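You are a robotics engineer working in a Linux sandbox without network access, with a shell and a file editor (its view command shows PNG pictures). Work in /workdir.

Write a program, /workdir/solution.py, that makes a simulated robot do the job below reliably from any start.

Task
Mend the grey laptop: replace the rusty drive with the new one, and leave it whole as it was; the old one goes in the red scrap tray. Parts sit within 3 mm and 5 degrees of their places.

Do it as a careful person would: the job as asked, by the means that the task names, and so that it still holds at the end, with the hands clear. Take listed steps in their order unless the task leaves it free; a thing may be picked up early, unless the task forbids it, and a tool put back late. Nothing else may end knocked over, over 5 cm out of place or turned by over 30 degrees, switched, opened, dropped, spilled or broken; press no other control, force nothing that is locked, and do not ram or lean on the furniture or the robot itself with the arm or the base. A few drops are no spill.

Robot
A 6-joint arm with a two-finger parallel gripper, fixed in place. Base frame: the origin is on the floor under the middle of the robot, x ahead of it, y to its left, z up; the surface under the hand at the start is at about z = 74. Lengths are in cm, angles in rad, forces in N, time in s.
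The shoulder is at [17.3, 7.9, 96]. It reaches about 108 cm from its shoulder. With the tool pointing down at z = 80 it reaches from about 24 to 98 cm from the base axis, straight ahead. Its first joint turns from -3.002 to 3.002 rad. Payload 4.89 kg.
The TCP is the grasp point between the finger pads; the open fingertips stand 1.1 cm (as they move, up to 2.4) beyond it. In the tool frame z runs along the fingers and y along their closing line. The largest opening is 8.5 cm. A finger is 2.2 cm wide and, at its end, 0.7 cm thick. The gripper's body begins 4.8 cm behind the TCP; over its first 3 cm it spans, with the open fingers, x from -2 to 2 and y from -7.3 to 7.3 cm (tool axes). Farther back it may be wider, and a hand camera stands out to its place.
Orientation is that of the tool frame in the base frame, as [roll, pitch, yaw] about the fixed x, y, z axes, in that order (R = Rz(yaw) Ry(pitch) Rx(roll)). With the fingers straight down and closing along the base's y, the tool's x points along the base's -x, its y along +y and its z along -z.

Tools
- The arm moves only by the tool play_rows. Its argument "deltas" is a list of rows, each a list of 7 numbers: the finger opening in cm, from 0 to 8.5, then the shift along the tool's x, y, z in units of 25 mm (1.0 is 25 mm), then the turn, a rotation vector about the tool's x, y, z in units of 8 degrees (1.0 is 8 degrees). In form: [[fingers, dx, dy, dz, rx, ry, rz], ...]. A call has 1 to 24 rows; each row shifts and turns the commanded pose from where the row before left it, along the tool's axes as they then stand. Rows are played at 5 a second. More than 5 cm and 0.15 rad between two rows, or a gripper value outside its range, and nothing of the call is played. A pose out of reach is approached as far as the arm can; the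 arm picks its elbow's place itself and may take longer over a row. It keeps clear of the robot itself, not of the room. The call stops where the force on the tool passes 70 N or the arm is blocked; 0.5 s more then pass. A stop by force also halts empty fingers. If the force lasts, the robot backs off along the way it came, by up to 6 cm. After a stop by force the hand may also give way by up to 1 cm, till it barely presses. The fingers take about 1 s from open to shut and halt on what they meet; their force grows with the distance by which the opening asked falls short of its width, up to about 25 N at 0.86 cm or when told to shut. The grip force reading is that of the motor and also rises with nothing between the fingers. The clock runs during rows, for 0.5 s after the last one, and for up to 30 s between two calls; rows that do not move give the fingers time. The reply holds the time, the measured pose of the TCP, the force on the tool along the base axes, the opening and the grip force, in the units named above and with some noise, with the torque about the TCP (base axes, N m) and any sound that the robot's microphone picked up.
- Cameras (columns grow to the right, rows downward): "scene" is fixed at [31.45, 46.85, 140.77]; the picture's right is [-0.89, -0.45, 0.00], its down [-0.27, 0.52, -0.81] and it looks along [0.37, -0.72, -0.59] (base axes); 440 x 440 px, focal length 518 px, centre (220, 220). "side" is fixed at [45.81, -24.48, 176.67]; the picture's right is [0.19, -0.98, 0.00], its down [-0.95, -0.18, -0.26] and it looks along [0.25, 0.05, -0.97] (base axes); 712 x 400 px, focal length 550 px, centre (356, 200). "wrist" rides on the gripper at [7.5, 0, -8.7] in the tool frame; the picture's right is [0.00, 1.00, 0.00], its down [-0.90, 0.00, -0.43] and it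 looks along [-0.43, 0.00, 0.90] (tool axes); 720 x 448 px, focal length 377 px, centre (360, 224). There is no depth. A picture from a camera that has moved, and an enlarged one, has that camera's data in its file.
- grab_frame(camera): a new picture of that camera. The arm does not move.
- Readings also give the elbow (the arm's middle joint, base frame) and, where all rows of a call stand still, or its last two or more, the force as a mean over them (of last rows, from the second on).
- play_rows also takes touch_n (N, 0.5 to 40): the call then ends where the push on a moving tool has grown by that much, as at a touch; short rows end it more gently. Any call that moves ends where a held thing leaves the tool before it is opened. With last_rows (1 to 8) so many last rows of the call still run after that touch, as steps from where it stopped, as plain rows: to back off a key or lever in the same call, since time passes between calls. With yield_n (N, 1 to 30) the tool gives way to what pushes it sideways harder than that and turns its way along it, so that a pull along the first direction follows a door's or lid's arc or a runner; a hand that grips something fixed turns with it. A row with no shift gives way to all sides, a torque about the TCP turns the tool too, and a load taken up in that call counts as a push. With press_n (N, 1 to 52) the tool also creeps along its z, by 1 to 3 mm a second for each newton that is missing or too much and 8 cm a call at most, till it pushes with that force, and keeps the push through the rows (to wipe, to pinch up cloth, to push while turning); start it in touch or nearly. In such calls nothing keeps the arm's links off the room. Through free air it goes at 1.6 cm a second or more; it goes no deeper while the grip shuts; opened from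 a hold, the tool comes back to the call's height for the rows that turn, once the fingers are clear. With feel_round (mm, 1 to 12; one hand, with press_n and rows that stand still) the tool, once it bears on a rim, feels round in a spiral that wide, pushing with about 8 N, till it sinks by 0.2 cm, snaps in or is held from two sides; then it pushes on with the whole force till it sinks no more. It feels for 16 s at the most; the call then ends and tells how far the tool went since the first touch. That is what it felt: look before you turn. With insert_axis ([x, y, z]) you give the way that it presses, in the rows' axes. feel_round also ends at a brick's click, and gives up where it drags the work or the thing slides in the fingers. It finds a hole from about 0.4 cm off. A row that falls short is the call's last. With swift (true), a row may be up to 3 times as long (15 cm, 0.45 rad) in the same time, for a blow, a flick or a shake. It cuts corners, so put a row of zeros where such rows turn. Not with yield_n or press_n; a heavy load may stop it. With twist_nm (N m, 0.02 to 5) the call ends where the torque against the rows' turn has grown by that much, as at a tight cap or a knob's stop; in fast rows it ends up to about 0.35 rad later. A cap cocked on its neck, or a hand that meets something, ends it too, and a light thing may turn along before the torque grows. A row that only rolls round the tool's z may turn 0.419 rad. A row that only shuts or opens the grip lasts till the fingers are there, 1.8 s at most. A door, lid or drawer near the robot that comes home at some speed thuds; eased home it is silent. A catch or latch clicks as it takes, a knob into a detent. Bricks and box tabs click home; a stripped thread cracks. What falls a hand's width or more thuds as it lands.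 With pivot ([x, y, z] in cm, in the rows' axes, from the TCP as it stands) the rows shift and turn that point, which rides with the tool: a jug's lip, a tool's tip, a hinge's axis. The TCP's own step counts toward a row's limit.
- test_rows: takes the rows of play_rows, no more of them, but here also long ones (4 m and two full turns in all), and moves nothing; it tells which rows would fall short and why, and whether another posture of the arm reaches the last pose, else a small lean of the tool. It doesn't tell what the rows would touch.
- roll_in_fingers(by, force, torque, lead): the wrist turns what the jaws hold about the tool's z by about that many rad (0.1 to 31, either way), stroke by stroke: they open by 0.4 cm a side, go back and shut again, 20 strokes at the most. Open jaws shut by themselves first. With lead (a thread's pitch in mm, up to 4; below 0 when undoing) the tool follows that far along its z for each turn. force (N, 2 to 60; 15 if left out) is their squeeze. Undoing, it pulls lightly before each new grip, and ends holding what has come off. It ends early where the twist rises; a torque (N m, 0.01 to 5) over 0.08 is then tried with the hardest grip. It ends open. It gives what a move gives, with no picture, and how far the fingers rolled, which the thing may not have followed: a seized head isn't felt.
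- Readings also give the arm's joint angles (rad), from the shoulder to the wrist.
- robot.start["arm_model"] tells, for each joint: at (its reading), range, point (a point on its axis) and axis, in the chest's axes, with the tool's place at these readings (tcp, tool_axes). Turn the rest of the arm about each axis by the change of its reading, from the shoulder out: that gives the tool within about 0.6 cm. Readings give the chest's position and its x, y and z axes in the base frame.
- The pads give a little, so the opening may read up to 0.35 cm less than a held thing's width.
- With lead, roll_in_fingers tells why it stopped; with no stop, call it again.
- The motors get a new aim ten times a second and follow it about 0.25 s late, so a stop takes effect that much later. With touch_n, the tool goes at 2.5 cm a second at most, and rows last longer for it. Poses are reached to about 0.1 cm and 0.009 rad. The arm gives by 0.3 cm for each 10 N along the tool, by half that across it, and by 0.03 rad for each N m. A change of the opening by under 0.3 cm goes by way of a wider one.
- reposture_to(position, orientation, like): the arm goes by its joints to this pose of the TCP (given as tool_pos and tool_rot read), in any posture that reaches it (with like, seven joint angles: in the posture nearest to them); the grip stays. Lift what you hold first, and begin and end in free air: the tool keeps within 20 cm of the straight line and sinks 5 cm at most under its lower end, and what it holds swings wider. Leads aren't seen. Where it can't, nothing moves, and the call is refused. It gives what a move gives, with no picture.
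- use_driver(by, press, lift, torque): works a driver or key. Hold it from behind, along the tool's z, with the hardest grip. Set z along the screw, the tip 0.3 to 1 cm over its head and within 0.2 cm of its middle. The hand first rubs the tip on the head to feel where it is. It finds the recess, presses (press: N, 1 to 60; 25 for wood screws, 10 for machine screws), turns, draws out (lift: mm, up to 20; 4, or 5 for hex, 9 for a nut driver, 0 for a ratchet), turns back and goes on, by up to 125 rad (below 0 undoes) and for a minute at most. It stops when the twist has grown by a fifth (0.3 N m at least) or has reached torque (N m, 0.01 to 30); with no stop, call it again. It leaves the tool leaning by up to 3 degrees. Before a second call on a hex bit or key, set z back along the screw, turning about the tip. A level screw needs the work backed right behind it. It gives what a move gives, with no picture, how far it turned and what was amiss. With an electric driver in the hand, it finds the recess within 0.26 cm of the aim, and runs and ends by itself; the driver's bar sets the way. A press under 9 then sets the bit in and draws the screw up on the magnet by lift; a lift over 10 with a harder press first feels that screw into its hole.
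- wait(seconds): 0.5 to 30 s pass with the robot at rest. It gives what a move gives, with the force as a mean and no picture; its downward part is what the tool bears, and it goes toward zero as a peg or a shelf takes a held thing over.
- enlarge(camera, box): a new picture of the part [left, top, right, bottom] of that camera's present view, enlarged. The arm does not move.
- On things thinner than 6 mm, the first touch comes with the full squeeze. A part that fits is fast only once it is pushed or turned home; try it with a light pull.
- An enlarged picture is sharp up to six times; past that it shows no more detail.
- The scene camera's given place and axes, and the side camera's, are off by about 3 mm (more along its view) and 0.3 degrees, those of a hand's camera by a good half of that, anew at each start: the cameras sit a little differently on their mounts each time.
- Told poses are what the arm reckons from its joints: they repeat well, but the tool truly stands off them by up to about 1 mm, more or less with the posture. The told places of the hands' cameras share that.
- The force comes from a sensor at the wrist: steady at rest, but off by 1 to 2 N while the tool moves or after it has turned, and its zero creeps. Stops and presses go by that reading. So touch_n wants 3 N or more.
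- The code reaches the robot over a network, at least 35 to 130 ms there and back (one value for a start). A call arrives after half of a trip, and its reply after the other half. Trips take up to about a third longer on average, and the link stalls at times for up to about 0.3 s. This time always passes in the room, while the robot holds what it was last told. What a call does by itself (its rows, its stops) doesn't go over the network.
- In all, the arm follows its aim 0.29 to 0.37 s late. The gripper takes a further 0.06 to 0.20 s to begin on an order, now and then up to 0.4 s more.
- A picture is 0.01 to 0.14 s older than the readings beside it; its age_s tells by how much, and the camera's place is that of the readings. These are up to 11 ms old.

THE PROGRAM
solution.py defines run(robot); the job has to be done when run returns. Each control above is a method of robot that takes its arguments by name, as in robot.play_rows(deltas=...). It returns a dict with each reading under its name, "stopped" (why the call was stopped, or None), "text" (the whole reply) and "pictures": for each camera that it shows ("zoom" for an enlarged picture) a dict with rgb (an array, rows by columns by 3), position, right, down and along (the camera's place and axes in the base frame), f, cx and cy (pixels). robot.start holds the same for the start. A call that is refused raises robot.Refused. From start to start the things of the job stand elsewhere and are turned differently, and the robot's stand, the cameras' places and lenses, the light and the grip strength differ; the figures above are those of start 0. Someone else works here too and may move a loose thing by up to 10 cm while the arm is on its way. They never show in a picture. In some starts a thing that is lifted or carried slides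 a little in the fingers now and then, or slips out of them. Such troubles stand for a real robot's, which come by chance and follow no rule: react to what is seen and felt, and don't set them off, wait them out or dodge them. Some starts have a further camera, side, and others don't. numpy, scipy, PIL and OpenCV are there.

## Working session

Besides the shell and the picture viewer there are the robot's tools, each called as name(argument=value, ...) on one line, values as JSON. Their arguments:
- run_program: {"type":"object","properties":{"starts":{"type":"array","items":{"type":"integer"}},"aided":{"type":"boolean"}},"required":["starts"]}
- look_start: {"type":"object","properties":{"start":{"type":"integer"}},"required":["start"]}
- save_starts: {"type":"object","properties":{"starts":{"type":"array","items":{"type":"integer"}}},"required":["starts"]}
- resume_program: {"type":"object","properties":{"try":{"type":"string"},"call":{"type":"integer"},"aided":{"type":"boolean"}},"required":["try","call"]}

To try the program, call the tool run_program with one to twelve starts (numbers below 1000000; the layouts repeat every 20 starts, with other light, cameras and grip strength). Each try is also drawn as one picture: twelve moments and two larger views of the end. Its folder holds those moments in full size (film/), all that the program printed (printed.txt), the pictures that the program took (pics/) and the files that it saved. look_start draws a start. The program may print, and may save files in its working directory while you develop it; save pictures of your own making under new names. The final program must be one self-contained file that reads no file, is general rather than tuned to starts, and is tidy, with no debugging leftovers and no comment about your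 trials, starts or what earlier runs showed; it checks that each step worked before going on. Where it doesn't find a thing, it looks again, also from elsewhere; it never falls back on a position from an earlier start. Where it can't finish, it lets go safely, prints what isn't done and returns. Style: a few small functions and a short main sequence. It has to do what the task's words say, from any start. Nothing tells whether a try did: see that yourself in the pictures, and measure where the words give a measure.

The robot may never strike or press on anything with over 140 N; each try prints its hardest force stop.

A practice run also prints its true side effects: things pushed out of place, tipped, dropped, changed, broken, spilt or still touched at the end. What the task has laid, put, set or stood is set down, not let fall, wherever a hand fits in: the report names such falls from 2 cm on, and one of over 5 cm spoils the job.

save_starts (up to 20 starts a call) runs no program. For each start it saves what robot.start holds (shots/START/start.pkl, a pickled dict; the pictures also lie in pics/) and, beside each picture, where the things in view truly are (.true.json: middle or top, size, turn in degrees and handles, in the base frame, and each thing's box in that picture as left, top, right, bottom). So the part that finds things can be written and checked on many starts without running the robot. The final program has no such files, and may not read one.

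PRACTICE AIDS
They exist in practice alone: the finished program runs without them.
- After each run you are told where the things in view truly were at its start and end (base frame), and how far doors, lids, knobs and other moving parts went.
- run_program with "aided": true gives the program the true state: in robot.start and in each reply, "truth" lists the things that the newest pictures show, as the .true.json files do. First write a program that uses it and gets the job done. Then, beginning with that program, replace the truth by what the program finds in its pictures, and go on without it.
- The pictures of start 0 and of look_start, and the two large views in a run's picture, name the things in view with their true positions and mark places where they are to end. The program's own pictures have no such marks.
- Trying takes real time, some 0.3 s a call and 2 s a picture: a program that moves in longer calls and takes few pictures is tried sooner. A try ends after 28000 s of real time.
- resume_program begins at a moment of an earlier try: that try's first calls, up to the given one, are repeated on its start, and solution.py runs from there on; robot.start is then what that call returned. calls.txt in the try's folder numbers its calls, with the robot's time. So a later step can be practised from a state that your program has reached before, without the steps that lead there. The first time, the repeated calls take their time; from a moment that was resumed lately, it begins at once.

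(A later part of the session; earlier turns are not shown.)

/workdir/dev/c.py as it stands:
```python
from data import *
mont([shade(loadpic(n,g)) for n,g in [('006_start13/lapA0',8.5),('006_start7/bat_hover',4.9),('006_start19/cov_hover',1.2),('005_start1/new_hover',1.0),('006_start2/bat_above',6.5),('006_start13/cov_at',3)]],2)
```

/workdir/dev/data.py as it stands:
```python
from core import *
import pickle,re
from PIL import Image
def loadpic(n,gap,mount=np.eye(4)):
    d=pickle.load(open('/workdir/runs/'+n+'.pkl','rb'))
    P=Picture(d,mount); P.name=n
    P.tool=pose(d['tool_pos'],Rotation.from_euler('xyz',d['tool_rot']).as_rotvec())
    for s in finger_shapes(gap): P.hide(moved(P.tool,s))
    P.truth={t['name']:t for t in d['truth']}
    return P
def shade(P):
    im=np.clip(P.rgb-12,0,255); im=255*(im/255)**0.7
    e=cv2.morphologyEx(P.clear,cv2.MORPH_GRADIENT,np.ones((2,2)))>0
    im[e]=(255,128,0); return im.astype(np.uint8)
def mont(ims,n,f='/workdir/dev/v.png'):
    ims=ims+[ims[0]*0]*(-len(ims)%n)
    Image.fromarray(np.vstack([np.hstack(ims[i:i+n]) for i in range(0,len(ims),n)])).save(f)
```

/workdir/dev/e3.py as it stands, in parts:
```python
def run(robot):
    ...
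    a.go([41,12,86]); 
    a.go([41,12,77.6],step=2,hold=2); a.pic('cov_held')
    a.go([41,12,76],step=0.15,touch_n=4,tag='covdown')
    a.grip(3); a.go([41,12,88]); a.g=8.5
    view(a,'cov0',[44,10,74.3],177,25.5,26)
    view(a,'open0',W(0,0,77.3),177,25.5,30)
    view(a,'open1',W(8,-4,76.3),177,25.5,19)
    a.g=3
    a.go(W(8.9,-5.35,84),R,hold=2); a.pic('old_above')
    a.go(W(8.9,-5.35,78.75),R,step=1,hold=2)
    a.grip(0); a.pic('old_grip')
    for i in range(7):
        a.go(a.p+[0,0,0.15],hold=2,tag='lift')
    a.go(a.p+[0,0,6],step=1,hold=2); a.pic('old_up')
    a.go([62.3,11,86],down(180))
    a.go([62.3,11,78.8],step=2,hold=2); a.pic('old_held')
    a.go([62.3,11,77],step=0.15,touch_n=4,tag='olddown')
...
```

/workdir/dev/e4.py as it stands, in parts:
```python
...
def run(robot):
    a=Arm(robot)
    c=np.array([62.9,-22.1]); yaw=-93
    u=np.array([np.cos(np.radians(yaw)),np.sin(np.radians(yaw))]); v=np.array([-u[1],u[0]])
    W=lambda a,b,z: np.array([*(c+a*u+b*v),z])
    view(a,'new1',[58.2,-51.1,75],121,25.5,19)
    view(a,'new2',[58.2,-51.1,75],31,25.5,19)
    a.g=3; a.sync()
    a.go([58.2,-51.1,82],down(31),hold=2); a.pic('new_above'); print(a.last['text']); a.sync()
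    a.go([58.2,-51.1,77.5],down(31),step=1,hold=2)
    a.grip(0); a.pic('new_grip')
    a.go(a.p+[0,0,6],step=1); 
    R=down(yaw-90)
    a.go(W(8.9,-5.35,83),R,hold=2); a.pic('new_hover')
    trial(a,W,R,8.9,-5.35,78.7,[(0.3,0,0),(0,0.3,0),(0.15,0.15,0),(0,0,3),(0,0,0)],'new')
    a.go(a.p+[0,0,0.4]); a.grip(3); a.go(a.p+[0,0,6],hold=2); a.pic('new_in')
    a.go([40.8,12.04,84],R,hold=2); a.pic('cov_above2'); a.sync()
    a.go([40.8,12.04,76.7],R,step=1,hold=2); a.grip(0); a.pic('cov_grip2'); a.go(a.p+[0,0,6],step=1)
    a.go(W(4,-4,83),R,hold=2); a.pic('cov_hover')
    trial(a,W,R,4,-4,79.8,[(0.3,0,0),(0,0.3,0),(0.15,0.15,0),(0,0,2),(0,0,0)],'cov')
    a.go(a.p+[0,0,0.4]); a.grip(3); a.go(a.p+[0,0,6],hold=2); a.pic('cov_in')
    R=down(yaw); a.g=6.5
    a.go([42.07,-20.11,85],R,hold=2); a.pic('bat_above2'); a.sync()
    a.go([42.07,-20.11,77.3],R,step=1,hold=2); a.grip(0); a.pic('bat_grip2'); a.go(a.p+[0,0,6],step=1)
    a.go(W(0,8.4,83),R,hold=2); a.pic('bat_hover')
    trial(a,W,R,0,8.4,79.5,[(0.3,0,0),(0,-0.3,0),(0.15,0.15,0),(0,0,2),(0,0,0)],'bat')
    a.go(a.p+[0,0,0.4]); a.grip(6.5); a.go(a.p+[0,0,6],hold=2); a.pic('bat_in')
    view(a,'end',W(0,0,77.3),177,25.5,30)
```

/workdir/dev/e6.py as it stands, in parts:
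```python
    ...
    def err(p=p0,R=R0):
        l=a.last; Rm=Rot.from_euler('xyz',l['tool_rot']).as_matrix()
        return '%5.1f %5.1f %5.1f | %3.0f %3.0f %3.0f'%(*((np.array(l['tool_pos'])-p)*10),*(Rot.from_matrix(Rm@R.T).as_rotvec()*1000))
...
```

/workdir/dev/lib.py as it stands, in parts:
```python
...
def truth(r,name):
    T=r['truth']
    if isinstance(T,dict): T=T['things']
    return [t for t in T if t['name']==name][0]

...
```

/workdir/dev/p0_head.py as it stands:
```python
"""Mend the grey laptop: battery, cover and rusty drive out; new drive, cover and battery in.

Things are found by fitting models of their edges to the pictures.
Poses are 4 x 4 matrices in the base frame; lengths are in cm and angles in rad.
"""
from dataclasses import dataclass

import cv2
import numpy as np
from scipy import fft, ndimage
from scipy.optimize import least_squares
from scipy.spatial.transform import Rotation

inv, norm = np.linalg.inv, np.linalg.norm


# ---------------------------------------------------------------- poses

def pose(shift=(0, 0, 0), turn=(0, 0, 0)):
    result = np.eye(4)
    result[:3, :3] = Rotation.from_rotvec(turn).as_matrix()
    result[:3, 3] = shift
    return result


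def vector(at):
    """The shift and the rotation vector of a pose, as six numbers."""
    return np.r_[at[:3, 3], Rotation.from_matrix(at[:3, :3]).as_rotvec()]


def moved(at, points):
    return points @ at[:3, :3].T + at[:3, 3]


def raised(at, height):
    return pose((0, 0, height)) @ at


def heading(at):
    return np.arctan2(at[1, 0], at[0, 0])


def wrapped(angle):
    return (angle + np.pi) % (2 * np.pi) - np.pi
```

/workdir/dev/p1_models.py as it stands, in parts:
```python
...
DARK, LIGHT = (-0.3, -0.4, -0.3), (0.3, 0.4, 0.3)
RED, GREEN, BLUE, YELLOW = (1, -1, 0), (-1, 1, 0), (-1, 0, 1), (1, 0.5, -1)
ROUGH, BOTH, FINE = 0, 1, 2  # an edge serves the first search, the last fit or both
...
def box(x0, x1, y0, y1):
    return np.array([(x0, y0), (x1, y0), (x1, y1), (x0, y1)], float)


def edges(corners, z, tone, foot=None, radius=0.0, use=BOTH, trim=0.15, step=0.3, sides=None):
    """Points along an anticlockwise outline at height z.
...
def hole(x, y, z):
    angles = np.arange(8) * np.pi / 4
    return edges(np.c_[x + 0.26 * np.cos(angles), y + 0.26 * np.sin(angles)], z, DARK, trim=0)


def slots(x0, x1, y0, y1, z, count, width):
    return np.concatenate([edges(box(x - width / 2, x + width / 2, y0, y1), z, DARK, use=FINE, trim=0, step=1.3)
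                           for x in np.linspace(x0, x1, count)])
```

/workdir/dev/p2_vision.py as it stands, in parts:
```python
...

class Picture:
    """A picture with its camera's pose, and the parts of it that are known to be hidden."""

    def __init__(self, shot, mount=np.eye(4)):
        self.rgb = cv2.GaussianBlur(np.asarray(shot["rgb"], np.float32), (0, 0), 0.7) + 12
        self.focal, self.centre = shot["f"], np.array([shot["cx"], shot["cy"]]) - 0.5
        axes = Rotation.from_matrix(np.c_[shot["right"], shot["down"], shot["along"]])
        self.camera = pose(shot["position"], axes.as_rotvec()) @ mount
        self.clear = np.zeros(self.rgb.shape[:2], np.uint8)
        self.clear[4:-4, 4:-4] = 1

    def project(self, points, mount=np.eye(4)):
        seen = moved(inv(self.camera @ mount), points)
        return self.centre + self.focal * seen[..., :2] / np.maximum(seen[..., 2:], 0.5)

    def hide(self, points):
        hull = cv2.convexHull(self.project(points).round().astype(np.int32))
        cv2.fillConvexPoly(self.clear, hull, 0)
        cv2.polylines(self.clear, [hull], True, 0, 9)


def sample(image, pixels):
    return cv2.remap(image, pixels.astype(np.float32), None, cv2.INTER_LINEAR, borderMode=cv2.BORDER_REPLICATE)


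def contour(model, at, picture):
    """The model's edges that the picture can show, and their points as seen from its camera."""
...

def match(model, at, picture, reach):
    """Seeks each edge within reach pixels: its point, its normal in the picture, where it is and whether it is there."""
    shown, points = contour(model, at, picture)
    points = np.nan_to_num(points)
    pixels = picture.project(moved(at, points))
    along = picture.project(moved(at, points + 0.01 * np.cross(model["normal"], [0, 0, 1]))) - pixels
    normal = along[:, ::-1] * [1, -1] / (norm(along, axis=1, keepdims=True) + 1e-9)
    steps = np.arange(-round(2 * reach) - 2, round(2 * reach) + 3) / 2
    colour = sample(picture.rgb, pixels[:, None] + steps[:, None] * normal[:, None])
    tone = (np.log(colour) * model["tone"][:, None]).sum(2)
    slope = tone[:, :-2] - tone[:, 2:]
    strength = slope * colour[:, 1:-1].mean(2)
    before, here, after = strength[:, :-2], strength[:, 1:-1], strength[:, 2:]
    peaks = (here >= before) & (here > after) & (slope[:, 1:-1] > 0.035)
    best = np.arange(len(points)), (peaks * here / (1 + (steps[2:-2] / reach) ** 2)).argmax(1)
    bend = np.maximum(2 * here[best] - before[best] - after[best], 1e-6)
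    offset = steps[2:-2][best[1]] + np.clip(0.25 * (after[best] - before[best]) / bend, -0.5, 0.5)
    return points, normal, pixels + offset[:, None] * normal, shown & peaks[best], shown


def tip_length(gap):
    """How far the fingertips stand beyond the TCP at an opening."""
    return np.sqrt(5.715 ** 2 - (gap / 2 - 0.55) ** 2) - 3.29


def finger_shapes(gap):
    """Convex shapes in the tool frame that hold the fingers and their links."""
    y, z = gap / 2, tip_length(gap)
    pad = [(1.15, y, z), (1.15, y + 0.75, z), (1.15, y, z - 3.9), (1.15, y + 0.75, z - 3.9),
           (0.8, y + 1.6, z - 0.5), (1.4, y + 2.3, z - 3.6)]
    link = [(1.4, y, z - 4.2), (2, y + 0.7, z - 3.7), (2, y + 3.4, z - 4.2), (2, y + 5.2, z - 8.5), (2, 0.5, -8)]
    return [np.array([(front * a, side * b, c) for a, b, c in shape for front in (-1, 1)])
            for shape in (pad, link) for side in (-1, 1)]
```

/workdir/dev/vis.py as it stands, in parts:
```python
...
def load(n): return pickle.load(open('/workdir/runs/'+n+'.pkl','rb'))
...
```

View /workdir/dev/v.png

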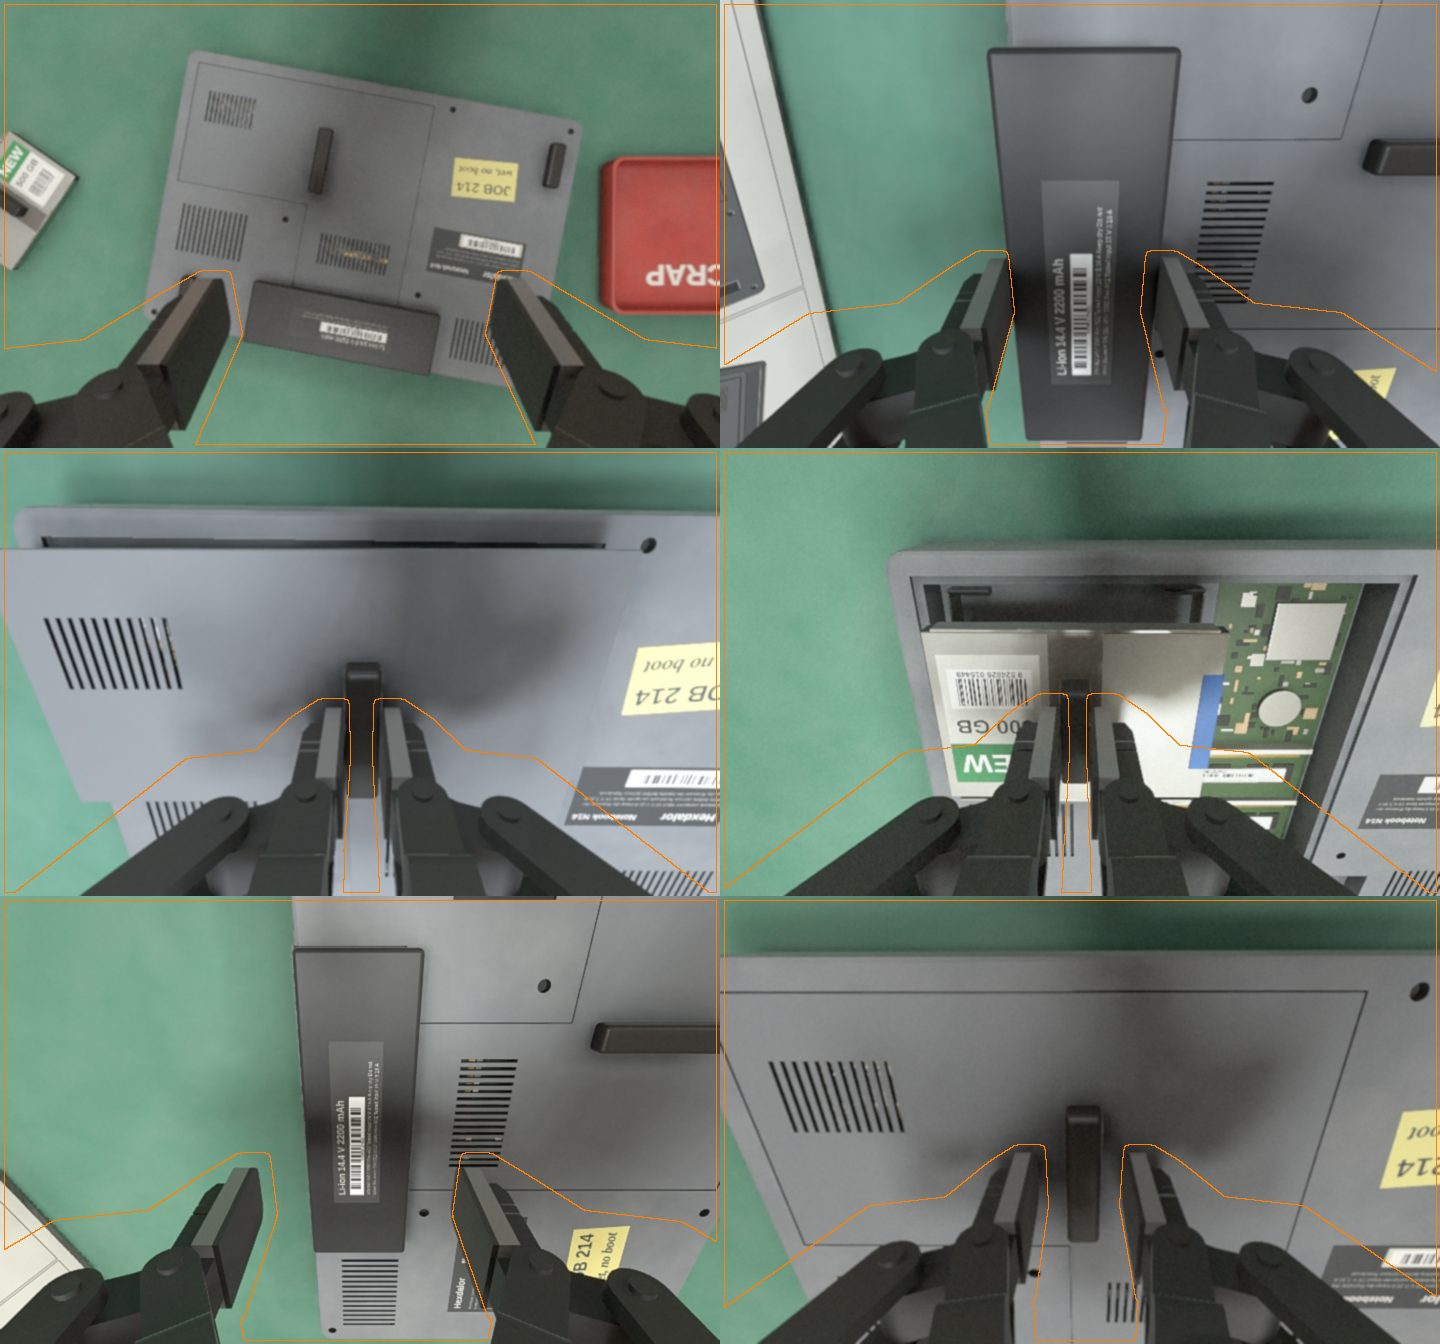

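```bash
cd /workdir/dev; python3 - <<'E'
s=open('p2_vision.py').read()
a=s.index('    pad = [(1.15'); b=s.index('    return [np.array([(front')
s=s[:a]+'''    pad = [(1.15, y, z), (1.15, y + 0.75, z), (0.8, y + 1.5, z - 0.5), (1.15, y, z - 3.9), (1.15, y + 1.3, z - 3.9)]
    link = [(1.35, y + 0.2, z - 4.2), (1.35, y + 1.2, z - 4), (2, y + 2.2, z - 5.5), (2, y + 4.6, z - 8), (2, y, z - 8)]
'''+s[b:]
open('p2_vision.py','w').write(s)
E
cat p0_head.py p1_models.py p2_vision.py > core.py
cat > ba.py <<'E'
from data import *
import glob,os,json,sys
import scipy.sparse as sp, scipy.sparse.linalg as spl
nan=np.nan
Q=dict(top=3.25,lx=16,ly=11,lr=0.05,la0=-13.3,la1=-5.7,la2=-0.6,la3=3.0,laz=3.26,c0=-13,c1=-7.9,c2=-0.45,c3=0.55,
 n0=-11.4,n1=-6.75,n2=-6.35,n3=-6.35,n4=-6.6,n5=-3.35,n6=-11.6,n7=-3.75,nz=3.26,
 h0=-15,h1=-10.1,h2=-5.5,h3=-10.1,h4=-5.5,h5=5,h6=6.1,h7=1,h8=-15,h9=10.1,h10=15,h11=10.1,
 va0=9.2,va1=14.3,va2=1.25,va3=5.0,vb0=-14.45,vb1=-8.95,vb2=6.2,vb3=9.45,vw=0.16,
 ba0=-3.95,ba1=15.15,ba2=-10.1,ba3=-0.5,ba4=4.65,
 k0=-8,k1=11,k2=-5.95,k3=3.55,k4=0.5,k5=10.55,kz=0.15,khx=0.6,khy=2.6,khz=1.1,khr=0.15,khf=0.15,
 ka0=6.1,ka1=9.7,ka2=-4.0,ka3=-1.5,kb0=-6.6,kb1=-1.1,kb2=5.6,kb3=8.1,kw=0.16,
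 bx=7.4,by=2.45,bz=2.1,br=0.15,bc0=-3.65,bc1=1.65,bc2=-0.15,bc3=0.55,bcz=2.11,
 dx=4.95,dy=3.6,dz=0.95,dhx=0.5,dhy=1.9,dhz=1.75,dhf=1.0,dhr=0.1,dt0=-5,dt1=-4.3,dty=2,dtz=0.98,db0=1.2,db1=4.55,db2=0.85,db3=2.65,dbz=0.97,
 tx=8.5,ty=6.5,tz=2.2,tr=0.1,
 sb0=0,sb1=8.4,sb2=2.2,sc0=4.1,sc1=-4.1,sc2=3.1,sd0=8.9,sd1=-5.35,sd2=1.22)
Q0=dict(Q)
if os.path.exists('Q.json'): Q.update(json.load(open('Q.json')))
def model(name,Q):
    g=lambda p,n=4:[Q[p+str(i)] for i in range(n)]
    q=type('o',(),Q)
    if name=='laptop':
        E=[edges([(-q.lx,-q.ly),(q.lx,-q.ly),(q.lx,q.ly),(7,q.ly),(-7,q.ly),(-q.lx,q.ly)],q.top,RED,foot=nan,trim=1,step=0.61,sides=(0,1,2,4,5),radius=q.lr),
           edges(box(*g('la')),q.laz,DARK),edges(box(*g('c')),q.laz,LIGHT,use=FINE),edges(np.reshape(g('n',8),(4,2)),q.nz,YELLOW),
           *[hole(x,y,q.top) for x,y in np.reshape(g('h',12),(6,2))],slots(*g('va'),q.top,13,q.vw),slots(*g('vb'),q.top,14,q.vw)]
    if name=='cover':
        E=[edges([(q.k0,q.k2),(q.k1,q.k2),(q.k1,q.k3),(q.k4,q.k3),(q.k4,q.k5),(q.k0,q.k5)],q.kz,RED,foot=nan,step=0.5),
           edges(box(-q.khx,q.khx,-q.khy,q.khy),q.khz,DARK,foot=q.khf,radius=q.khr,step=0.21,trim=0.25),slots(*g('ka'),q.kz,11,q.kw),slots(*g('kb'),q.kz,16,q.kw)]
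    if name=='battery':
        E=[edges(box(-q.bx,q.bx,-q.by,q.by),q.bz,DARK,foot=nan,radius=q.br,trim=0.3),edges(box(*g('bc')),q.bcz,LIGHT,step=0.21)]
    if name in('new','old'):
        E=[edges(box(-q.dx,q.dx,-q.dy,q.dy),q.dz,(0.5,0,0.5),foot=nan,step=0.5,trim=0.4),edges(box(-q.dhx,q.dhx,-q.dhy,q.dhy),q.dhz,DARK,foot=q.dhf,radius=q.dhr,step=0.21),
           edges(box(q.dt0,q.dt1,-q.dty,q.dty),q.dtz,BLUE,foot=q.dtz,step=0.21,sides=(0,1,2)),edges(box(*g('db')),q.dbz,GREEN if name=='new' else RED,step=0.21)]
    if name=='tray': E=[edges(box(-q.tx,q.tx,-q.ty,q.ty),q.tz,RED,foot=nan,trim=1.2,step=0.5,radius=q.tr)]
    return np.concatenate(E)
def seat(name,Q):
    p={'battery':'sb','cover':'sc','old':'sd'}.get(name)
    return pose([Q[p+str(i)] for i in range(3)]) if p else np.eye(4)
TN=dict(laptop='grey laptop',cover='grey bay cover',battery='slim battery',new='new drive',old='rusty drive',tray='scrap')
if __name__=='__main__':
  views=[];objs={};mounts={}
  for s in (2,7,13,19):
    mounts[s]=np.zeros(6)
    for f in sorted(glob.glob(f'/workdir/runs/006_start{s}/*.pkl')):
        n=os.path.basename(f)[:-4]; b=n.rstrip('0123456789')
        if s==2 and b in('cov','open','old','empty','old_above','old_at','old_left','cov_left'): continue
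        L={'lapA':['laptop','*cover','*battery'],'nobat':['laptop','*cover'],'open':['laptop','*old'],'empty':['laptop'],'new':['new'],'tray':['tray'],'bat':['battery'],'cov':['cover'],'old':['old'],
           'bat_left':['battery'],'cov_left':['cover']}
        L['lapB']=L['lapC']=L['bat_above']=L['bat_at']=L['lapA']; L['cov_above']=L['cov_at']=L['nobat']; L['old_above']=L['old_at']=L['open']
        if b not in L: continue
        gap=8.5 if '_' not in b else 6.5 if b.startswith('bat') else 3
        P=loadpic(f'006_start{s}/{n}',gap); P.s=s; P.cam0=P.camera.copy(); P.err=np.zeros(6); P.items=L[b]; views.append(P)
        for o in L[b]:
            if o[0]!='*' and (s,o) not in objs:
                t=P.truth[TN[o]]; c=t.get('centre',t.get('top')); T=pose([c[0],c[1],74.4 if o=='old' else 74],[0,0,np.radians(t['yaw'])])
                objs[s,o]=T@pose([-1.5,-2.3,0]) if o=='cover' else T
  names=list(Q); idx={}; n=len(names)
  for k in [('m',s) for s in mounts]+list(objs)+[P.name for P in views]: idx[k]=n; n+=6
  for it,reach in enumerate([10,8,5,3,2,1.5,1.5,1.5,1.5]):
    H=np.zeros((n,n)); G=np.zeros(n); res=[]
    MM={o:model(o,Q) for o in TN}
    DM={o:{} for o in TN}
    for o in TN:
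        for k in names:
            q=dict(Q); q[k]+=1e-5; m=model(o,q)
            if len(m)==len(MM[o]) and (m.tobytes()!=MM[o].tobytes() or (seat(o,q)!=seat(o,Q)).any()): DM[o][k]=(m,q)
    for P in views:
        C=P.tool@pose(P.err[:3],P.err[3:])@inv(P.tool)@P.cam0; m=mounts[P.s]; P.camera=C@pose(m[:3],m[3:]); P.res={}
        for o in P.items:
            sd=o[0]=='*'; o=o.lstrip('*'); key=(P.s,'laptop' if sd else o); S=seat(o,Q) if sd else np.eye(4); T=objs[key]@S
            pts,nr,tg,ok,shown=match(MM[o],T,P,reach)
            if it<3: ok&=MM[o]['use']!=FINE
            if ok.sum()<10: continue
            f=lambda X,mt=np.eye(4):((P.project(X,mt)-tg)*nr).sum(1)[ok]
            X=moved(T,pts); r=f(X); J=[];I=[]
            for i in range(6):
                d=np.eye(6)[i]*1e-5; D=pose(d[:3],d[3:])
                J+=[f(X,D)-r,f(moved(objs[key]@D@S,pts))-r,f(moved(P.tool@inv(D)@inv(P.tool),X))-r]; I+=[idx['m',P.s]+i,idx[key]+i,idx[P.name]+i]
            if it>=2:
              for k,(mm,q) in DM[o].items():
                j=f(moved(objs[key]@(seat(o,q) if sd else np.eye(4)),np.nan_to_num(contour(mm,T,P)[1])))-r; j[abs(j)>0.01]=0
                J.append(j); I.append(names.index(k))
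            J=np.array(J).T/1e-5; sg=max(0.3,reach/5); w=1/(1+(r/sg)**2)/1.0**2
            H[np.ix_(I,I)]+=J.T@(J*w[:,None]); G[I]+=J.T@(w*r); res.append(r); P.res[o]=(tg[ok],r,ok.sum()/shown.sum())
    def prior(i,v,s): H[i,i]+=1/s**2; G[i]+=v/s**2
    for i,k in enumerate(names): prior(i,Q[k]-Q0[k] if it>=2 else 0,0.001 if k in('lx',) else 0.1)
    for s in mounts:
        for i in range(6): prior(idx['m',s]+i,mounts[s][i],0.3 if i<3 else 0.005)
    for k,T in objs.items():
        prior(idx[k]+2,T[2,3]-(74.4 if k[1]=='old' else 74),0.01); prior(idx[k]+3,T[2,1],2e-4); prior(idx[k]+4,-T[2,0],2e-4)
        for i in (0,1,5): prior(idx[k]+i,0,1)
    for P in views:
        for i in range(6): prior(idx[P.name]+i,P.err[i],0.05 if i<3 else 0.001)
    d=-np.linalg.solve(H,G)
    for i,k in enumerate(names): Q[k]+=d[i]
    for s in mounts: mounts[s]+=d[idx['m',s]:][:6]
    for k in objs: e=d[idx[k]:][:6]; objs[k]=objs[k]@pose(e[:3],e[3:])
    for P in views: P.err+=d[idx[P.name]:][:6]
    r=np.concatenate(res); print(it,len(r),np.median(abs(r)).round(3),flush=True)
  print({k:round(float(v),3) for k,v in Q.items()}); json.dump(Q,open('Q.json','w'))
  np.set_printoptions(suppress=True,linewidth=150)
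  for s in mounts:
    E=np.array([P.err for P in views if P.s==s]); print(s,(mounts[s]*[10,10,10,1e3,1e3,1e3]).round(1),'view err',(E.std(0)*[10,10,10,1e3,1e3,1e3]).round(2))
  ims=[]
  for P in views:
    if P.name.split('/')[1] in('lapA1','bat_above','cov1','new1') and P.s==7:
        im=shade(P)
        for o,(tg,r,fr) in P.res.items():
            for p,e in zip(tg,r): cv2.circle(im,tuple(map(int,p.round())),1,(0,255,255) if abs(e)<0.5 else (255,0,0),-1)
        ims.append(im)
  mont(ims,2)
  pickle.dump((mounts,objs),open('ba.pkl','wb'))
E
time python3 ba.py
```

```text
0 44454 2.612
1 44751 0.624
2 44591 0.481
3 69818 0.254
4 70120 0.14
5 71295 0.128
6 71282 0.127
7 71261 0.126
8 71259 0.126
{'top': 3.325, 'lx': 16.0, 'ly': 11.002, 'lr': 0.154, 'la0': -13.25, 'la1': -5.764, 'la2': -0.597, 'la3': 2.996, 'laz': 3.344, 'c0': -12.974, 'c1': -7.982, 'c2': -0.425, 'c3': 0.568, 'n0': -11.392, 'n1': -6.743, 'n2': -6.356, 'n3': -6.299, 'n4': -6.619, 'n5': -3.258, 'n6': -11.66, 'n7': -3.695, 'nz': 3.349, 'h0': -15.003, 'h1': -9.998, 'h2': -5.504, 'h3': -10.002, 'h4': -5.505, 'h5': 5.005, 'h6': 6.003, 'h7': 1.006, 'h8': -15.005, 'h9': 10.201, 'h10': 15.006, 'h11': 10.206, 'va0': 9.105, 'va1': 14.151, 'va2': 1.222, 'va3': 4.994, 'vb0': -14.41, 'vb1': -8.947, 'vb2': 6.219, 'vb3': 9.493, 'vw': 0.178, 'ba0': -3.95, 'ba1': 15.15, 'ba2': -10.1, 'ba3': -0.5, 'ba4': 4.65, 'k0': -7.997, 'k1': 11.004, 'k2': -5.998, 'k3': 3.509, 'k4': 0.514, 'k5': 10.538, 'kz': 0.247, 'khx': 0.578, 'khy': 2.58, 'khz': 1.116, 'khr': 0.122, 'khf': 0.379, 'ka0': 6.095, 'ka1': 9.698, 'ka2': -3.989, 'ka3': -1.515, 'kb0': -6.516, 'kb1': -1.113, 'kb2': 5.518, 'kb3': 7.991, 'kw': 0.163, 'bx': 7.41, 'by': 2.436, 'bz': 2.123, 'br': 0.166, 'bc0': -3.541, 'bc1': 1.629, 'bc2': -0.271, 'bc3': 0.44, 'bcz': 2.172, 'dx':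 4.94, 'dy': 3.632, 'dz': 0.803, 'dhx': 0.476, 'dhy': 1.877, 'dhz': 1.725, 'dhf': 0.878, 'dhr': 0.028, 'dt0': -5.0, 'dt1': -4.31, 'dty': 1.984, 'dtz': 0.761, 'db0': 1.225, 'db1': 4.58, 'db2': 0.891, 'db3': 2.671, 'dbz': 0.751, 'tx': 8.528, 'ty': 6.539, 'tz': 2.218, 'tr': 0.096, 'sb0': -0.001, 'sb1': 8.5, 'sb2': 2.211, 'sc0': 4.002, 'sc1': -4.001, 'sc2': 3.081, 'sd0': 8.805, 'sd1': -5.246, 'sd2': 1.204}
2 [ 1.  -0.9 -1.4  0.7 -0.3 -0.3] view err [0.1  0.12 0.16 0.4  0.24 0.27]
7 [-1.1  1.3 -1.8 -1.2 -0.6  2.7] view err [0.11 0.14 0.17 0.23 0.26 0.17]
13 [ 0.1  0.7 -0.6 -0.3 -1.7 -1.9] view err [0.13 0.13 0.15 0.15 0.18 0.15]
19 [-1.2 -0.7 -0.3  1.   2.3  1.1] view err [0.17 0.11 0.13 0.18 0.19 0.16]
real	0m32.923s
user	0m45.646s
sys	0m0.939s
```

View /workdir/dev/v.png

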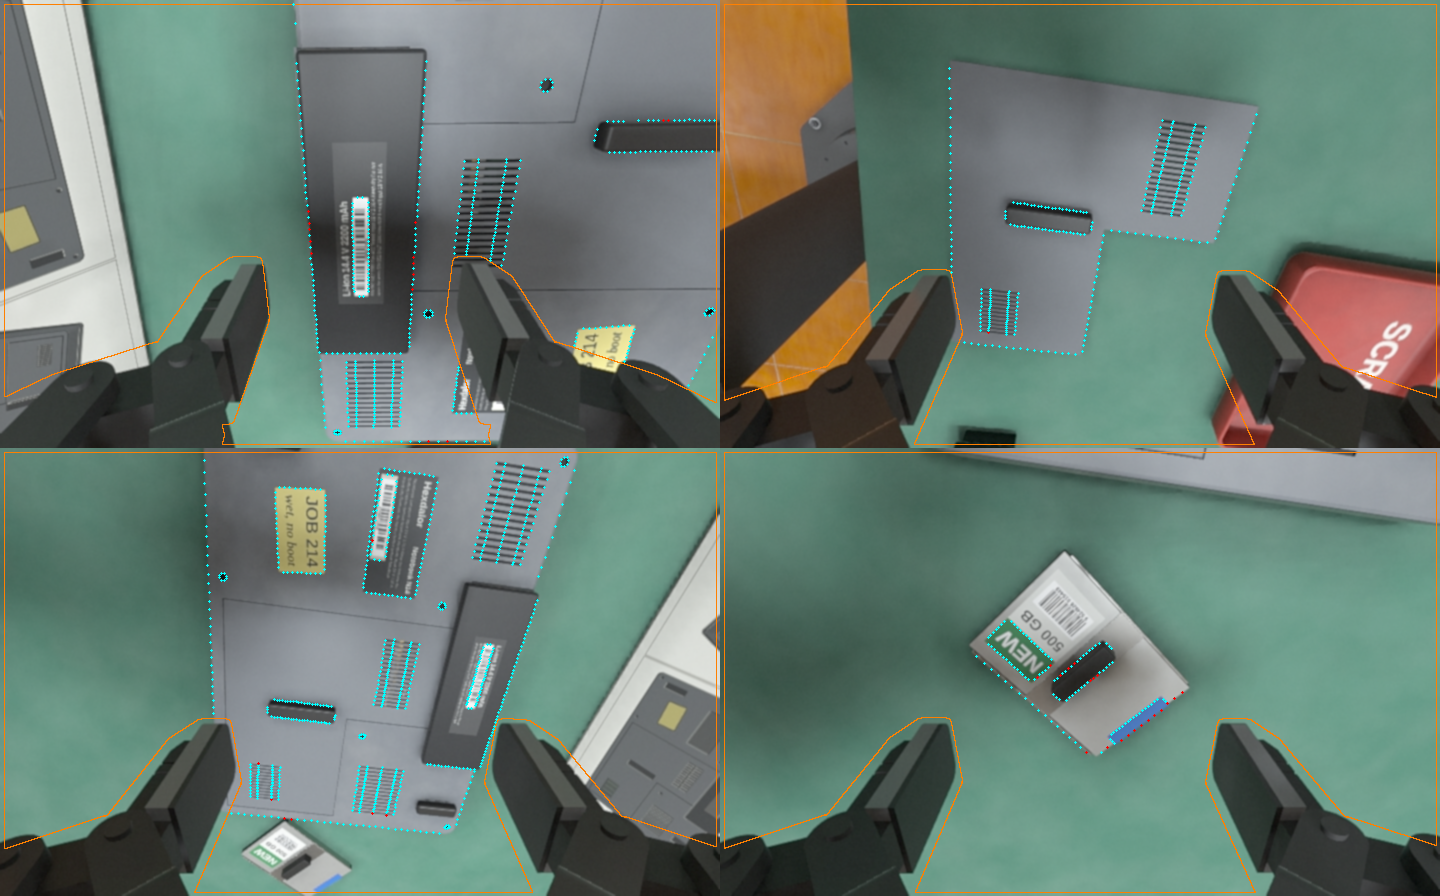

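```bash
cd /workdir/dev; sed -i '/least_squares/d' p0_head.py; python3 - <<'E'
s=open('p1_models.py').read()
s=s[:s.index('def slots(')]+'''def vent(x0, x1, y0, y1, z, count, width):
    """A row of slots, which looks like one dark patch from afar."""
    slots = [edges(box(x - width / 2, x + width / 2, y0, y1), z, DARK, use=FINE, trim=0, step=1.3)
             for x in np.linspace(x0, x1, count)]
    return np.concatenate(slots + [edges(box(x0 - width, x1 + width, y0, y1), z, DARK, use=ROUGH, step=0.4)])


def hand_at(height, turn):
    """The tool pointing down over a thing's origin."""
    return pose((0, 0, height), (0, 0, turn)) @ pose(turn=(np.pi, 0, 0))


@dataclass(eq=False)
class Thing:
    """A thing's frame has its origin on its underside, below the place where it is gripped."""
    name: str
    marks: list
    boxes: list  # its footprint
    top: float
    grip: np.ndarray  # the tool's pose when it holds the thing
    width: float = 0.0  # between the fingers
    seat: tuple = None  # its place in the laptop's frame
    depth: float = 0.0  # from the rim of its seat down to the seat

    def __post_init__(self):
        self.model = np.concatenate(self.marks)
        self.blocks = [np.array([(x, y, z) for x, y in corners for z in (0, self.top)]) for corners in self.boxes]
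        self.corners = np.concatenate(self.blocks)[::2]


def drive(name, label_tone):
    body = box(-4.94, 4.94, -3.63, 3.63)
    return Thing(name, [
        edges(body, 0.8, (0.5, 0, 0.5), foot=np.nan, trim=0.4, step=0.5),
        edges(box(-0.476, 0.476, -1.877, 1.877), 1.725, DARK, foot=0.88, radius=0.03, step=0.2),
        edges(box(-5, -4.31, -1.984, 1.984), 0.76, BLUE, step=0.15, sides=(0, 1, 2)),
        edges(box(1.225, 4.58, 0.891, 2.671), 0.75, label_tone, step=0.2),
    ], [body], 0.8, hand_at(3.37, -np.pi / 2), width=1.0, seat=(8.8, -5.25, 1.2), depth=0.75)


NEW_DRIVE, OLD_DRIVE = drive("new drive", GREEN), drive("rusty drive", RED)
BATTERY = Thing("battery", [
    edges(box(-7.41, 7.41, -2.436, 2.436), 2.123, DARK, foot=np.nan, radius=0.166, trim=0.3),
    edges(box(-3.541, 1.629, -0.271, 0.44), 2.17, LIGHT, trim=0.1, step=0.13),
], [box(-7.4, 7.4, -2.45, 2.45)], 2.12, hand_at(3.4, 0), width=4.9, seat=(0, 8.5, 2.21), depth=1.1)
COVER = Thing("cover", [
    edges([(-8, -6), (11, -6), (11, 3.51), (0.51, 3.51), (0.51, 10.53), (-8, 10.53)], 0.245, RED,
          foot=np.nan, step=0.8),
    edges(box(-0.578, 0.578, -2.58, 2.58), 1.116, DARK, foot=0.38, radius=0.12, trim=0.25, step=0.15),
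    vent(6.095, 9.698, -3.989, -1.515, 0.245, 11, 0.163),
    vent(-6.516, -1.113, 5.518, 7.991, 0.245, 16, 0.163),
], [box(-8, 11, -6, 3.5), box(-8, 0.5, -6, 10.5)], 0.24, hand_at(2.8, -np.pi / 2),
    width=1.2, seat=(4, -4, 3.08), depth=0.24)
LAPTOP = Thing("laptop", [
    edges([(-16, -11), (16, -11), (16, 11), (7, 11), (-7, 11), (-16, 11)], 3.325, RED,
          foot=np.nan, radius=0.15, trim=1, step=0.6, sides=(0, 1, 2, 4, 5)),
    edges(box(-13.25, -5.764, -0.597, 2.996), 3.344, DARK),
    edges(box(-12.974, -7.982, -0.425, 0.568), 3.344, LIGHT, use=FINE),
    edges([(-11.392, -6.743), (-6.356, -6.299), (-6.619, -3.258), (-11.66, -3.695)], 3.349, YELLOW),
    *[hole(x, y, 3.325) for x, y in ((-15, -10), (-5.5, -10), (-5.5, 5), (6, 1), (-15, 10.2), (15, 10.2))],
    vent(9.105, 14.151, 1.222, 4.994, 3.325, 13, 0.178),
    vent(-14.41, -8.947, 6.219, 9.493, 3.325, 14, 0.178),
], [box(-16, 16, -11, 11)], 3.32, pose((0, -4, 0)) @ hand_at(14, -np.pi / 2))
TRAY = Thing("scrap tray", [
    edges(box(-8.53, 8.53, -6.54, 6.54), 2.22, RED, foot=np.nan, radius=0.1, trim=1.2, step=0.4),
], [box(-8.5, 8.5, -6.5, 6.5)], 2.2, pose((0, 3, 0)) @ hand_at(9, -np.pi / 2))


'''
open('p1_models.py','w').write(s)
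s=open('p2_vision.py').read()
s=s.replace("def match(model, at, picture, reach):","def match(model, at, picture, reach, blur=0.1):")
s=s.replace("""    tone = (np.log(colour)""","""    colour = ndimage.gaussian_filter1d(colour, 2 * blur, axis=1, mode="nearest")
    tone = (np.log(colour)""")
s=s.replace("(slope[:, 1:-1] > 0.035)","(slope[:, 1:-1] > 0.035 / max(1, blur / 1.5))")
i=s.index('def tip_length')
s=s[:i]+'''def solve(errors, x, spread, scale):
    """Robust least squares on errors(x) in pixels, with x expected within spread of zero."""
    for _ in range(5):
        error = errors(x)
        slopes = np.array([errors(x + step) - error for step in 1e-5 * np.eye(len(x))]) / 1e-5
        weighted = slopes / (scale ** 2 + error ** 2) / 10
        x = x - np.linalg.solve(weighted @ slopes.T + np.diag(spread ** -2.0), weighted @ error + x / spread ** 2)
    return x


def misses(matched, at, picture, mount=np.eye(4)):
    points, normal, pixels, found, _ = matched
    return ((picture.project(moved(at, points[found]), mount) - pixels[found]) * normal[found]).sum(1)


def fit(thing, guess, picture, spread=LOOSE, reaches=(1.0, 0.6, 0.5, 0.15, 0.1, 0.07)):
    """The thing's pose near the guess, and the share of its visible edges that are found there."""
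    x, at = np.zeros(6), guess
    scale = picture.focal / norm(picture.camera[:3, 3] - guess[:3, 3])
    for reach in reaches:
        rough, pixels = reach > 0.3, max(1.5, reach * scale)
        model = thing.model[thing.model["use"] != (FINE if rough or scale < 10 else ROUGH)]
        matched = match(model, at, picture, pixels, 0.15 * scale if rough else 0.1)
        x = solve(lambda x: misses(matched, guess @ pose(x[:3], x[3:]), picture), x, spread, pixels / 5)
        at = guess @ pose(x[:3], x[3:])
    *_, found, shown = match(model, at, picture, 1.0)
    lengthwise = abs(model["normal"][:, 1]) > 0.7
    return at, min((found & kind).sum() / ((shown & kind).sum() + 3) for kind in (lengthwise, ~lengthwise))


def table_view(picture, height, xs, ys):
    """The log colours on a level grid, and which of its cells the picture shows."""
    grid = np.stack([*np.meshgrid(xs, ys, indexing="ij"), np.full((len(xs), len(ys)), height)], -1)
    pixels = picture.project(grid)
    blur = 0.4 * CELL * picture.focal * picture.camera[2, 2] ** 2 / (picture.camera[2, 3] - height)
    return np.log(sample(cv2.GaussianBlur(picture.rgb, (0, 0), blur), pixels)), sample(picture.clear, pixels) > 0


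def candidates(thing, picture, level, count=4):
    """The level poses at which the thing's edges agree best with the picture."""
    _, shown = table_view(picture, level + thing.top, XS, YS)
    xs, ys = XS[shown.any(1)], YS[shown.any(0)]
    if min(len(xs), len(ys)) < 10:
        return []
    colour, shown = table_view(picture, level + thing.top, xs, ys)
    shown = ndimage.binary_erosion(shown, iterations=2)
    model = thing.model[thing.model["use"] != FINE]
    tones, kind = np.unique(model["tone"], axis=0, return_inverse=True)
    size = [fft.next_fast_len(n + round(abs(thing.corners).max() / CELL)) for n in shown.shape]
    planes = np.moveaxis(colour @ tones.T, 2, 0)
    slope = sum(unit * ndimage.gaussian_filter(planes, (0, 0.9, 0.9), order)
                for unit, order in ((-1, (0, 1, 0)), (-1j, (0, 0, 1))))
    spectra = fft.fft2((shown * slope / (abs(slope) + 0.08)).astype(np.complex64), size)
    turns, scores = np.radians(np.arange(0, 360, 3)), []
    for turn in turns:
        cells = (model["point"] @ [1, 1j, 0] * np.exp(1j * turn) / CELL).round()
        stencil = np.zeros_like(spectra)
        np.add.at(stencil, (kind.ravel(), cells.real.astype(int) % size[0], cells.imag.astype(int) % size[1]),
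                  model["normal"] @ [1, 1j, 0] * np.exp(1j * turn))
        scores.append(fft.ifft2((spectra * fft.fft2(stencil).conj()).sum(0)).real[:len(xs), :len(ys)])
    scores, best = np.array(scores), []
    for _ in range(count):
        k, i, j = np.unravel_index(scores.argmax(), scores.shape)
        best.append(pose((xs[i], ys[j], level), (0, 0, turns[k])))
        scores[np.arange(k - 6, k + 7) % len(turns), max(i - 5, 0):i + 6, max(j - 5, 0):j + 6] = 0
    return best


def recognise(thing, picture, table, guess=None):
    """The best pose of the thing anywhere in the picture, lying on or leaning against something, and its score."""
    starts = [at for level in (0, 1.6, 3.3) for at in candidates(thing, picture, table + level)]
    starts += [] if guess is None else [guess]
    fits = [fit(thing, at, picture) for at in starts]
    if thing.seat and max(score for _, score in fits) < 0.75:
        tilts = [pose(turn=turn) for turn in 0.25 * np.r_[np.eye(3)[:2], -np.eye(3)[:2]]]
        fits += [fit(thing, at @ tilt, picture) for at in starts for tilt in tilts]
    return max(fits, key=lambda result: result[1], default=(None, 0))


'''+s[i:]
s=s.replace('''class Picture:''','''CELL = 0.35
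XS, YS = np.arange(15, 120, CELL), np.arange(-95, 65, CELL)  # a grid over all that the arm can reach
# How far a fit may shift and turn from its guess, along the thing's own axes.
LOOSE = np.array([2, 2, 1, 0.1, 0.1, 0.2])
LEVEL = np.array([2, 2, 0.3, 0.001, 0.001, 0.2])


class Picture:''')
open('p2_vision.py','w').write(s)
E
cat p0_head.py p1_models.py p2_vision.py > core.py
cat > t1.py <<'E'
from data import *
import json,glob,time
np.set_printoptions(suppress=True,linewidth=150)
for s in range(20):
    d=pickle.load(open(f'/workdir/shots/{s}/start.pkl','rb'))
    tr={t['name']:t for t in json.load(open(f'/workdir/shots/{s}/pics/000_scene.true.json'))['things']}
    P=Picture(d['pictures']['scene']); out=''
    for th,n in ((LAPTOP,'grey laptop'),(NEW_DRIVE,'new drive'),(TRAY,'scrap')):
        t0=time.time(); at,sc=recognise(th,P,74); t=tr[n]; c=t.get('centre',t.get('top'))
        out+=' | %.2f %s %4.0f %.0fs'%(sc,(at[:3,3]-[c[0],c[1],74]).round(1),np.degrees(wrapped(heading(at)-np.radians(t['yaw']))),time.time()-t0)
    print(s,out)
E
OMP_NUM_THREADS=1 python3 t1.py
```

```text
0  | 0.98 [0.3 0.1 0.5]    0 2s | 0.89 [ 0.9 -0.9 -0.2]    1 2s | 0.90 [0.5 0.1 0.1]  180 1s
1  | 0.90 [ 0.1 -0.4  0.3]    0 2s | 0.95 [ 0.2 -0.4  0.4]    0 2s | 0.90 [ 0.2 -0.5  0.2] -180 1s
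2  | 0.94 [-0.2  0.3  0.2]   -0 2s | 0.90 [-1.   1.8  1.3]    1 2s | 0.90 [-0.2  0.5  0.1] -180 1s
3  | 0.89 [-0.   1.1  0.4]    0 2s | 0.94 [ 0.3  0.9 -0.3]    0 2s | 0.90 [0.  0.9 0. ]  180 1s
4  | 0.87 [-0.1  0.   0.2]   -0 2s | 0.79 [-0.  -0.3  0.1]    1 2s | 0.90 [0.1 0.2 0.1]  180 1s
5  | 0.95 [-0.2  0.4 -0. ]   -0 2s | 0.95 [-0.1  0.6 -0.4]   -0 2s | 0.90 [-0.3  0.   0.1] -180 1s
6  | 0.90 [-0.7  0.6  0.3]   -0 2s | 0.91 [-1.4  2.5  2.7]    1 2s | 0.90 [-0.5  0.6 -0. ]  180 1s
7  | 0.86 [-0.6  0.7 -0.6]    0 2s | 0.83 [-0.7  1.6 -0.2]    0 2s | 0.90 [-1.   1.3  0.1] -180 1s
8  | 0.88 [ 0.6 -0.3  0.2]   -0 2s | 0.95 [ 0.6 -0.2 -0.2]   -0 2s | 0.90 [ 0.7 -0.7  0.2]  180 1s
9  | 0.94 [ 0.2  0.1 -0.1]   -1 2s | 0.95 [ 0.4  0.2 -0.4]   -0 2s | 0.90 [ 0.  -0.4  0.1] -180 1s
10  | 0.85 [-0.5 -0.5  0.7]   -1 2s | 0.95 [-0.4 -0.4  1.1]   -1 2s | 0.90 [-0.5 -0.4  0.1] -180 1s
11  | 0.91 [ 0.1 -0.8 -0.1]   -0 2s | 0.85 [-1.   2.6  3.1]   -2 2s | 0.83 [-0.8 -0.2  1.6]  180 1s
12  | 0.72 [ 0.3 -0.2 -0.1]   -0 2s | 0.95 [ 0.2  0.  -0.3]   -1 1s | 0.90 [ 0.3 -1.1  0.2] -180 1s
13  | 0.83 [ 0.3  0.5 -0. ]    1 1s | 0.95 [0.5 0.3 0. ]    0 1s | 0.90 [-0.1 -0.4  0.2] -179 1s
14  | 0.90 [-0.2 -0.9  0.7]   -0 2s | 0.95 [ 0.4 -0.4 -0.1]   -1 2s | 0.90 [ 0.2 -0.9  0.2]  180 1s
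15  | 0.85 [0.3 0.1 0.2]   -0 2s | 0.80 [ 0.2 -0.2 -0.1]    4 2s | 0.90 [0.5 0.2 0. ]  180 1s
16  | 0.89 [-0.9  0.4 -0.1]    0 2s | 0.68 [-4.1 57.9 -0.2] -155 3s | 0.90 [-1.   0.8  0.1]  180 1s
17  | 0.86 [-0.2 -0.1  0.5]   -0 2s | 0.83 [ 0.1 -0.7 -0. ]    0 2s | 0.90 [-0.3 -0.2 -0. ]  180 1s
18  | 0.91 [-0.  -0.1  0.4]   -0 2s | 0.95 [ 0.5  0.2 -0.1]    0 2s | 0.90 [-0.1 -0.3  0.1] -179 1s
19  | 0.98 [0.6 0.1 0.3]   -0 2s | 0.86 [0.1 2.5 2.9]    3 2s | 0.73 [-0.2  0.4  1.6] -180 1s
```

```bash
cd /workdir/dev; cat > t2.py <<'E'
from data import *
import json,glob,time
np.set_printoptions(suppress=True,linewidth=150)
mounts,objs=pickle.load(open('ba.pkl','rb'))
def f(T): return ' '.join('%5.1f'%v for v in vector(T)*[10,10,10,1e3,1e3,1e3])
for s in (7,13,19):
    M=pose(mounts[s][:3],mounts[s][3:]); L=objs[s,'laptop']
    for th,n,g in ((BATTERY,'bat',6.5),(COVER,'cov',3),(OLD_DRIVE,'old',3)):
        S=L@pose(th.seat)
        P=loadpic(f'006_start{s}/{n}_above',g,M); t0=time.time(); at,sc=recognise(th,P,74)
        print(s,n,'above   %.2f'%sc,f(inv(S)@at),'%.1fs'%(time.time()-t0))
        P=loadpic(f'006_start{s}/{n}_grip',th.width,M); H=inv(P.camera)@S
        for k in ('grip','hover','held'):
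            P=loadpic(f'006_start{s}/{n}_{k}',th.width,M); at,sc=fit(th,P.tool@inv(th.grip),P)
            o='      %-7s %.2f '%(k,sc)+f(inv(P.camera@H)@at)
            if k=='hover':
                for b in th.blocks: P.hide(moved(at,b))
                l,sc=fit(LAPTOP,L,P,LEVEL); o+='   laptop %.2f '%sc+f(inv(S)@l@pose(th.seat))
            print(o)
E
OMP_NUM_THREADS=1 python3 t2.py
```

```text
7 bat above   0.88   0.0  -0.3  -0.2  -8.6   0.7  -1.0 0.4s
      grip    0.88  -0.0   0.0  -0.2   2.3  -3.4  -0.1
      hover   0.88  -0.0   0.1  -0.2   3.2  -2.8  -0.2   laptop 0.60   0.2   0.2   0.4   0.0  -0.0  -0.7
      held    0.88  -0.0   0.0  -0.1   0.8  -1.3   0.1
7 cov above   0.67   0.0  -0.0   0.3  -3.2   2.2   0.2 1.2s
      grip    0.57   0.3   0.3  -0.2  -1.8  -0.0   0.7
      hover   0.67   0.4   0.3  -0.3  -2.7   0.2   0.2   laptop 0.95   0.1  -0.0  -0.2  -0.2  -0.2  -0.4
      held    0.90   0.4   0.3  -0.2  -2.5   1.0  -1.0
7 old above   0.90   0.1   0.1  -0.5  17.7  -1.5  -0.8 0.4s
      grip    0.82  -0.1  -0.0  -0.4   6.5  -2.4  -1.4
      hover   0.81  -0.1  -0.1  -0.3   7.6   0.2  -0.3   laptop 0.80  -0.0  -0.1  -0.1   0.0   0.0  -0.3
      held    0.79  -0.1  -0.0  -0.4   7.7  -1.7  -3.9
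13 bat above   0.88  -0.3  -0.3  -0.5 -10.7  -0.9  -0.3 0.4s
      grip    0.88  -0.3   0.4  -0.3   1.9  -4.3  -0.6
      hover   0.50  -0.3   0.4  -0.3   1.0  -2.2  -0.8   laptop 0.77  -0.0   0.2  -0.1   0.0  -0.0   0.3
      held    0.88  -0.2   0.4  -0.2   1.8  -3.1  -0.8
13 cov above   0.65  -0.1  -0.1   0.0  -2.7   0.4  -0.2 1.2s
      grip    0.61   0.1   0.1  -0.3   0.0   0.3  -0.0
      hover   0.70   0.0   0.0  -0.3  -0.2   0.8  -0.6   laptop 0.92  -0.1   0.2   0.2  -0.1  -0.0  -0.4
      held    0.90  -0.0  -0.0  -0.1  -0.2   1.5  -1.2
13 old above   0.90  -0.3   0.1  -0.4  20.3  -1.0   0.1 0.4s
      grip    0.82  -0.2   0.2  -0.1  10.8  -1.9  -0.6
      hover   0.79  -0.1   0.2  -0.1   7.6   3.4  -3.5   laptop 0.79  -0.5  -0.4   0.0  -0.0   0.0  -1.1
      held    0.80  -0.2   0.3  -0.3   9.8   1.5  -6.9
19 bat above   0.88  -0.6  -0.1  -0.3  -4.3  -0.9  -0.3 0.4s
      grip    0.73  -0.1   0.3  -0.1   3.7  -4.5  -0.1
      hover   0.73  -0.1   0.4  -0.0   5.2  -4.2   0.1   laptop 0.77  -0.1   0.2   0.2   0.0  -0.0  -0.3
      held    0.73  -0.0   0.4   0.0   7.8  -5.0   0.3
19 cov above   0.71  -0.0   0.2   0.2  -2.2   0.8   0.4 1.2s
      grip    0.56   0.6   0.4  -0.2  -0.7   0.7  -0.2
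      hover   0.68   0.6   0.4  -0.2  -1.3   0.6   0.9   laptop 0.91   0.0   0.1  -0.0  -0.1  -0.3  -0.1
      held    0.90   0.6   0.4  -0.2  -1.7   0.9   1.6
19 old above   0.92  -0.1   0.4  -0.3  18.3   0.2  -0.4 0.4s
      grip    0.81   0.7   0.5  -0.3   9.6  -2.2   1.5
      hover   0.77   0.8   0.5  -0.2   8.4  -0.5   2.4   laptop 0.81  -0.1   0.4  -0.1  -0.0  -0.0  -0.4
      held    0.79   0.7   0.5  -0.3  10.7  -1.2   2.8
```

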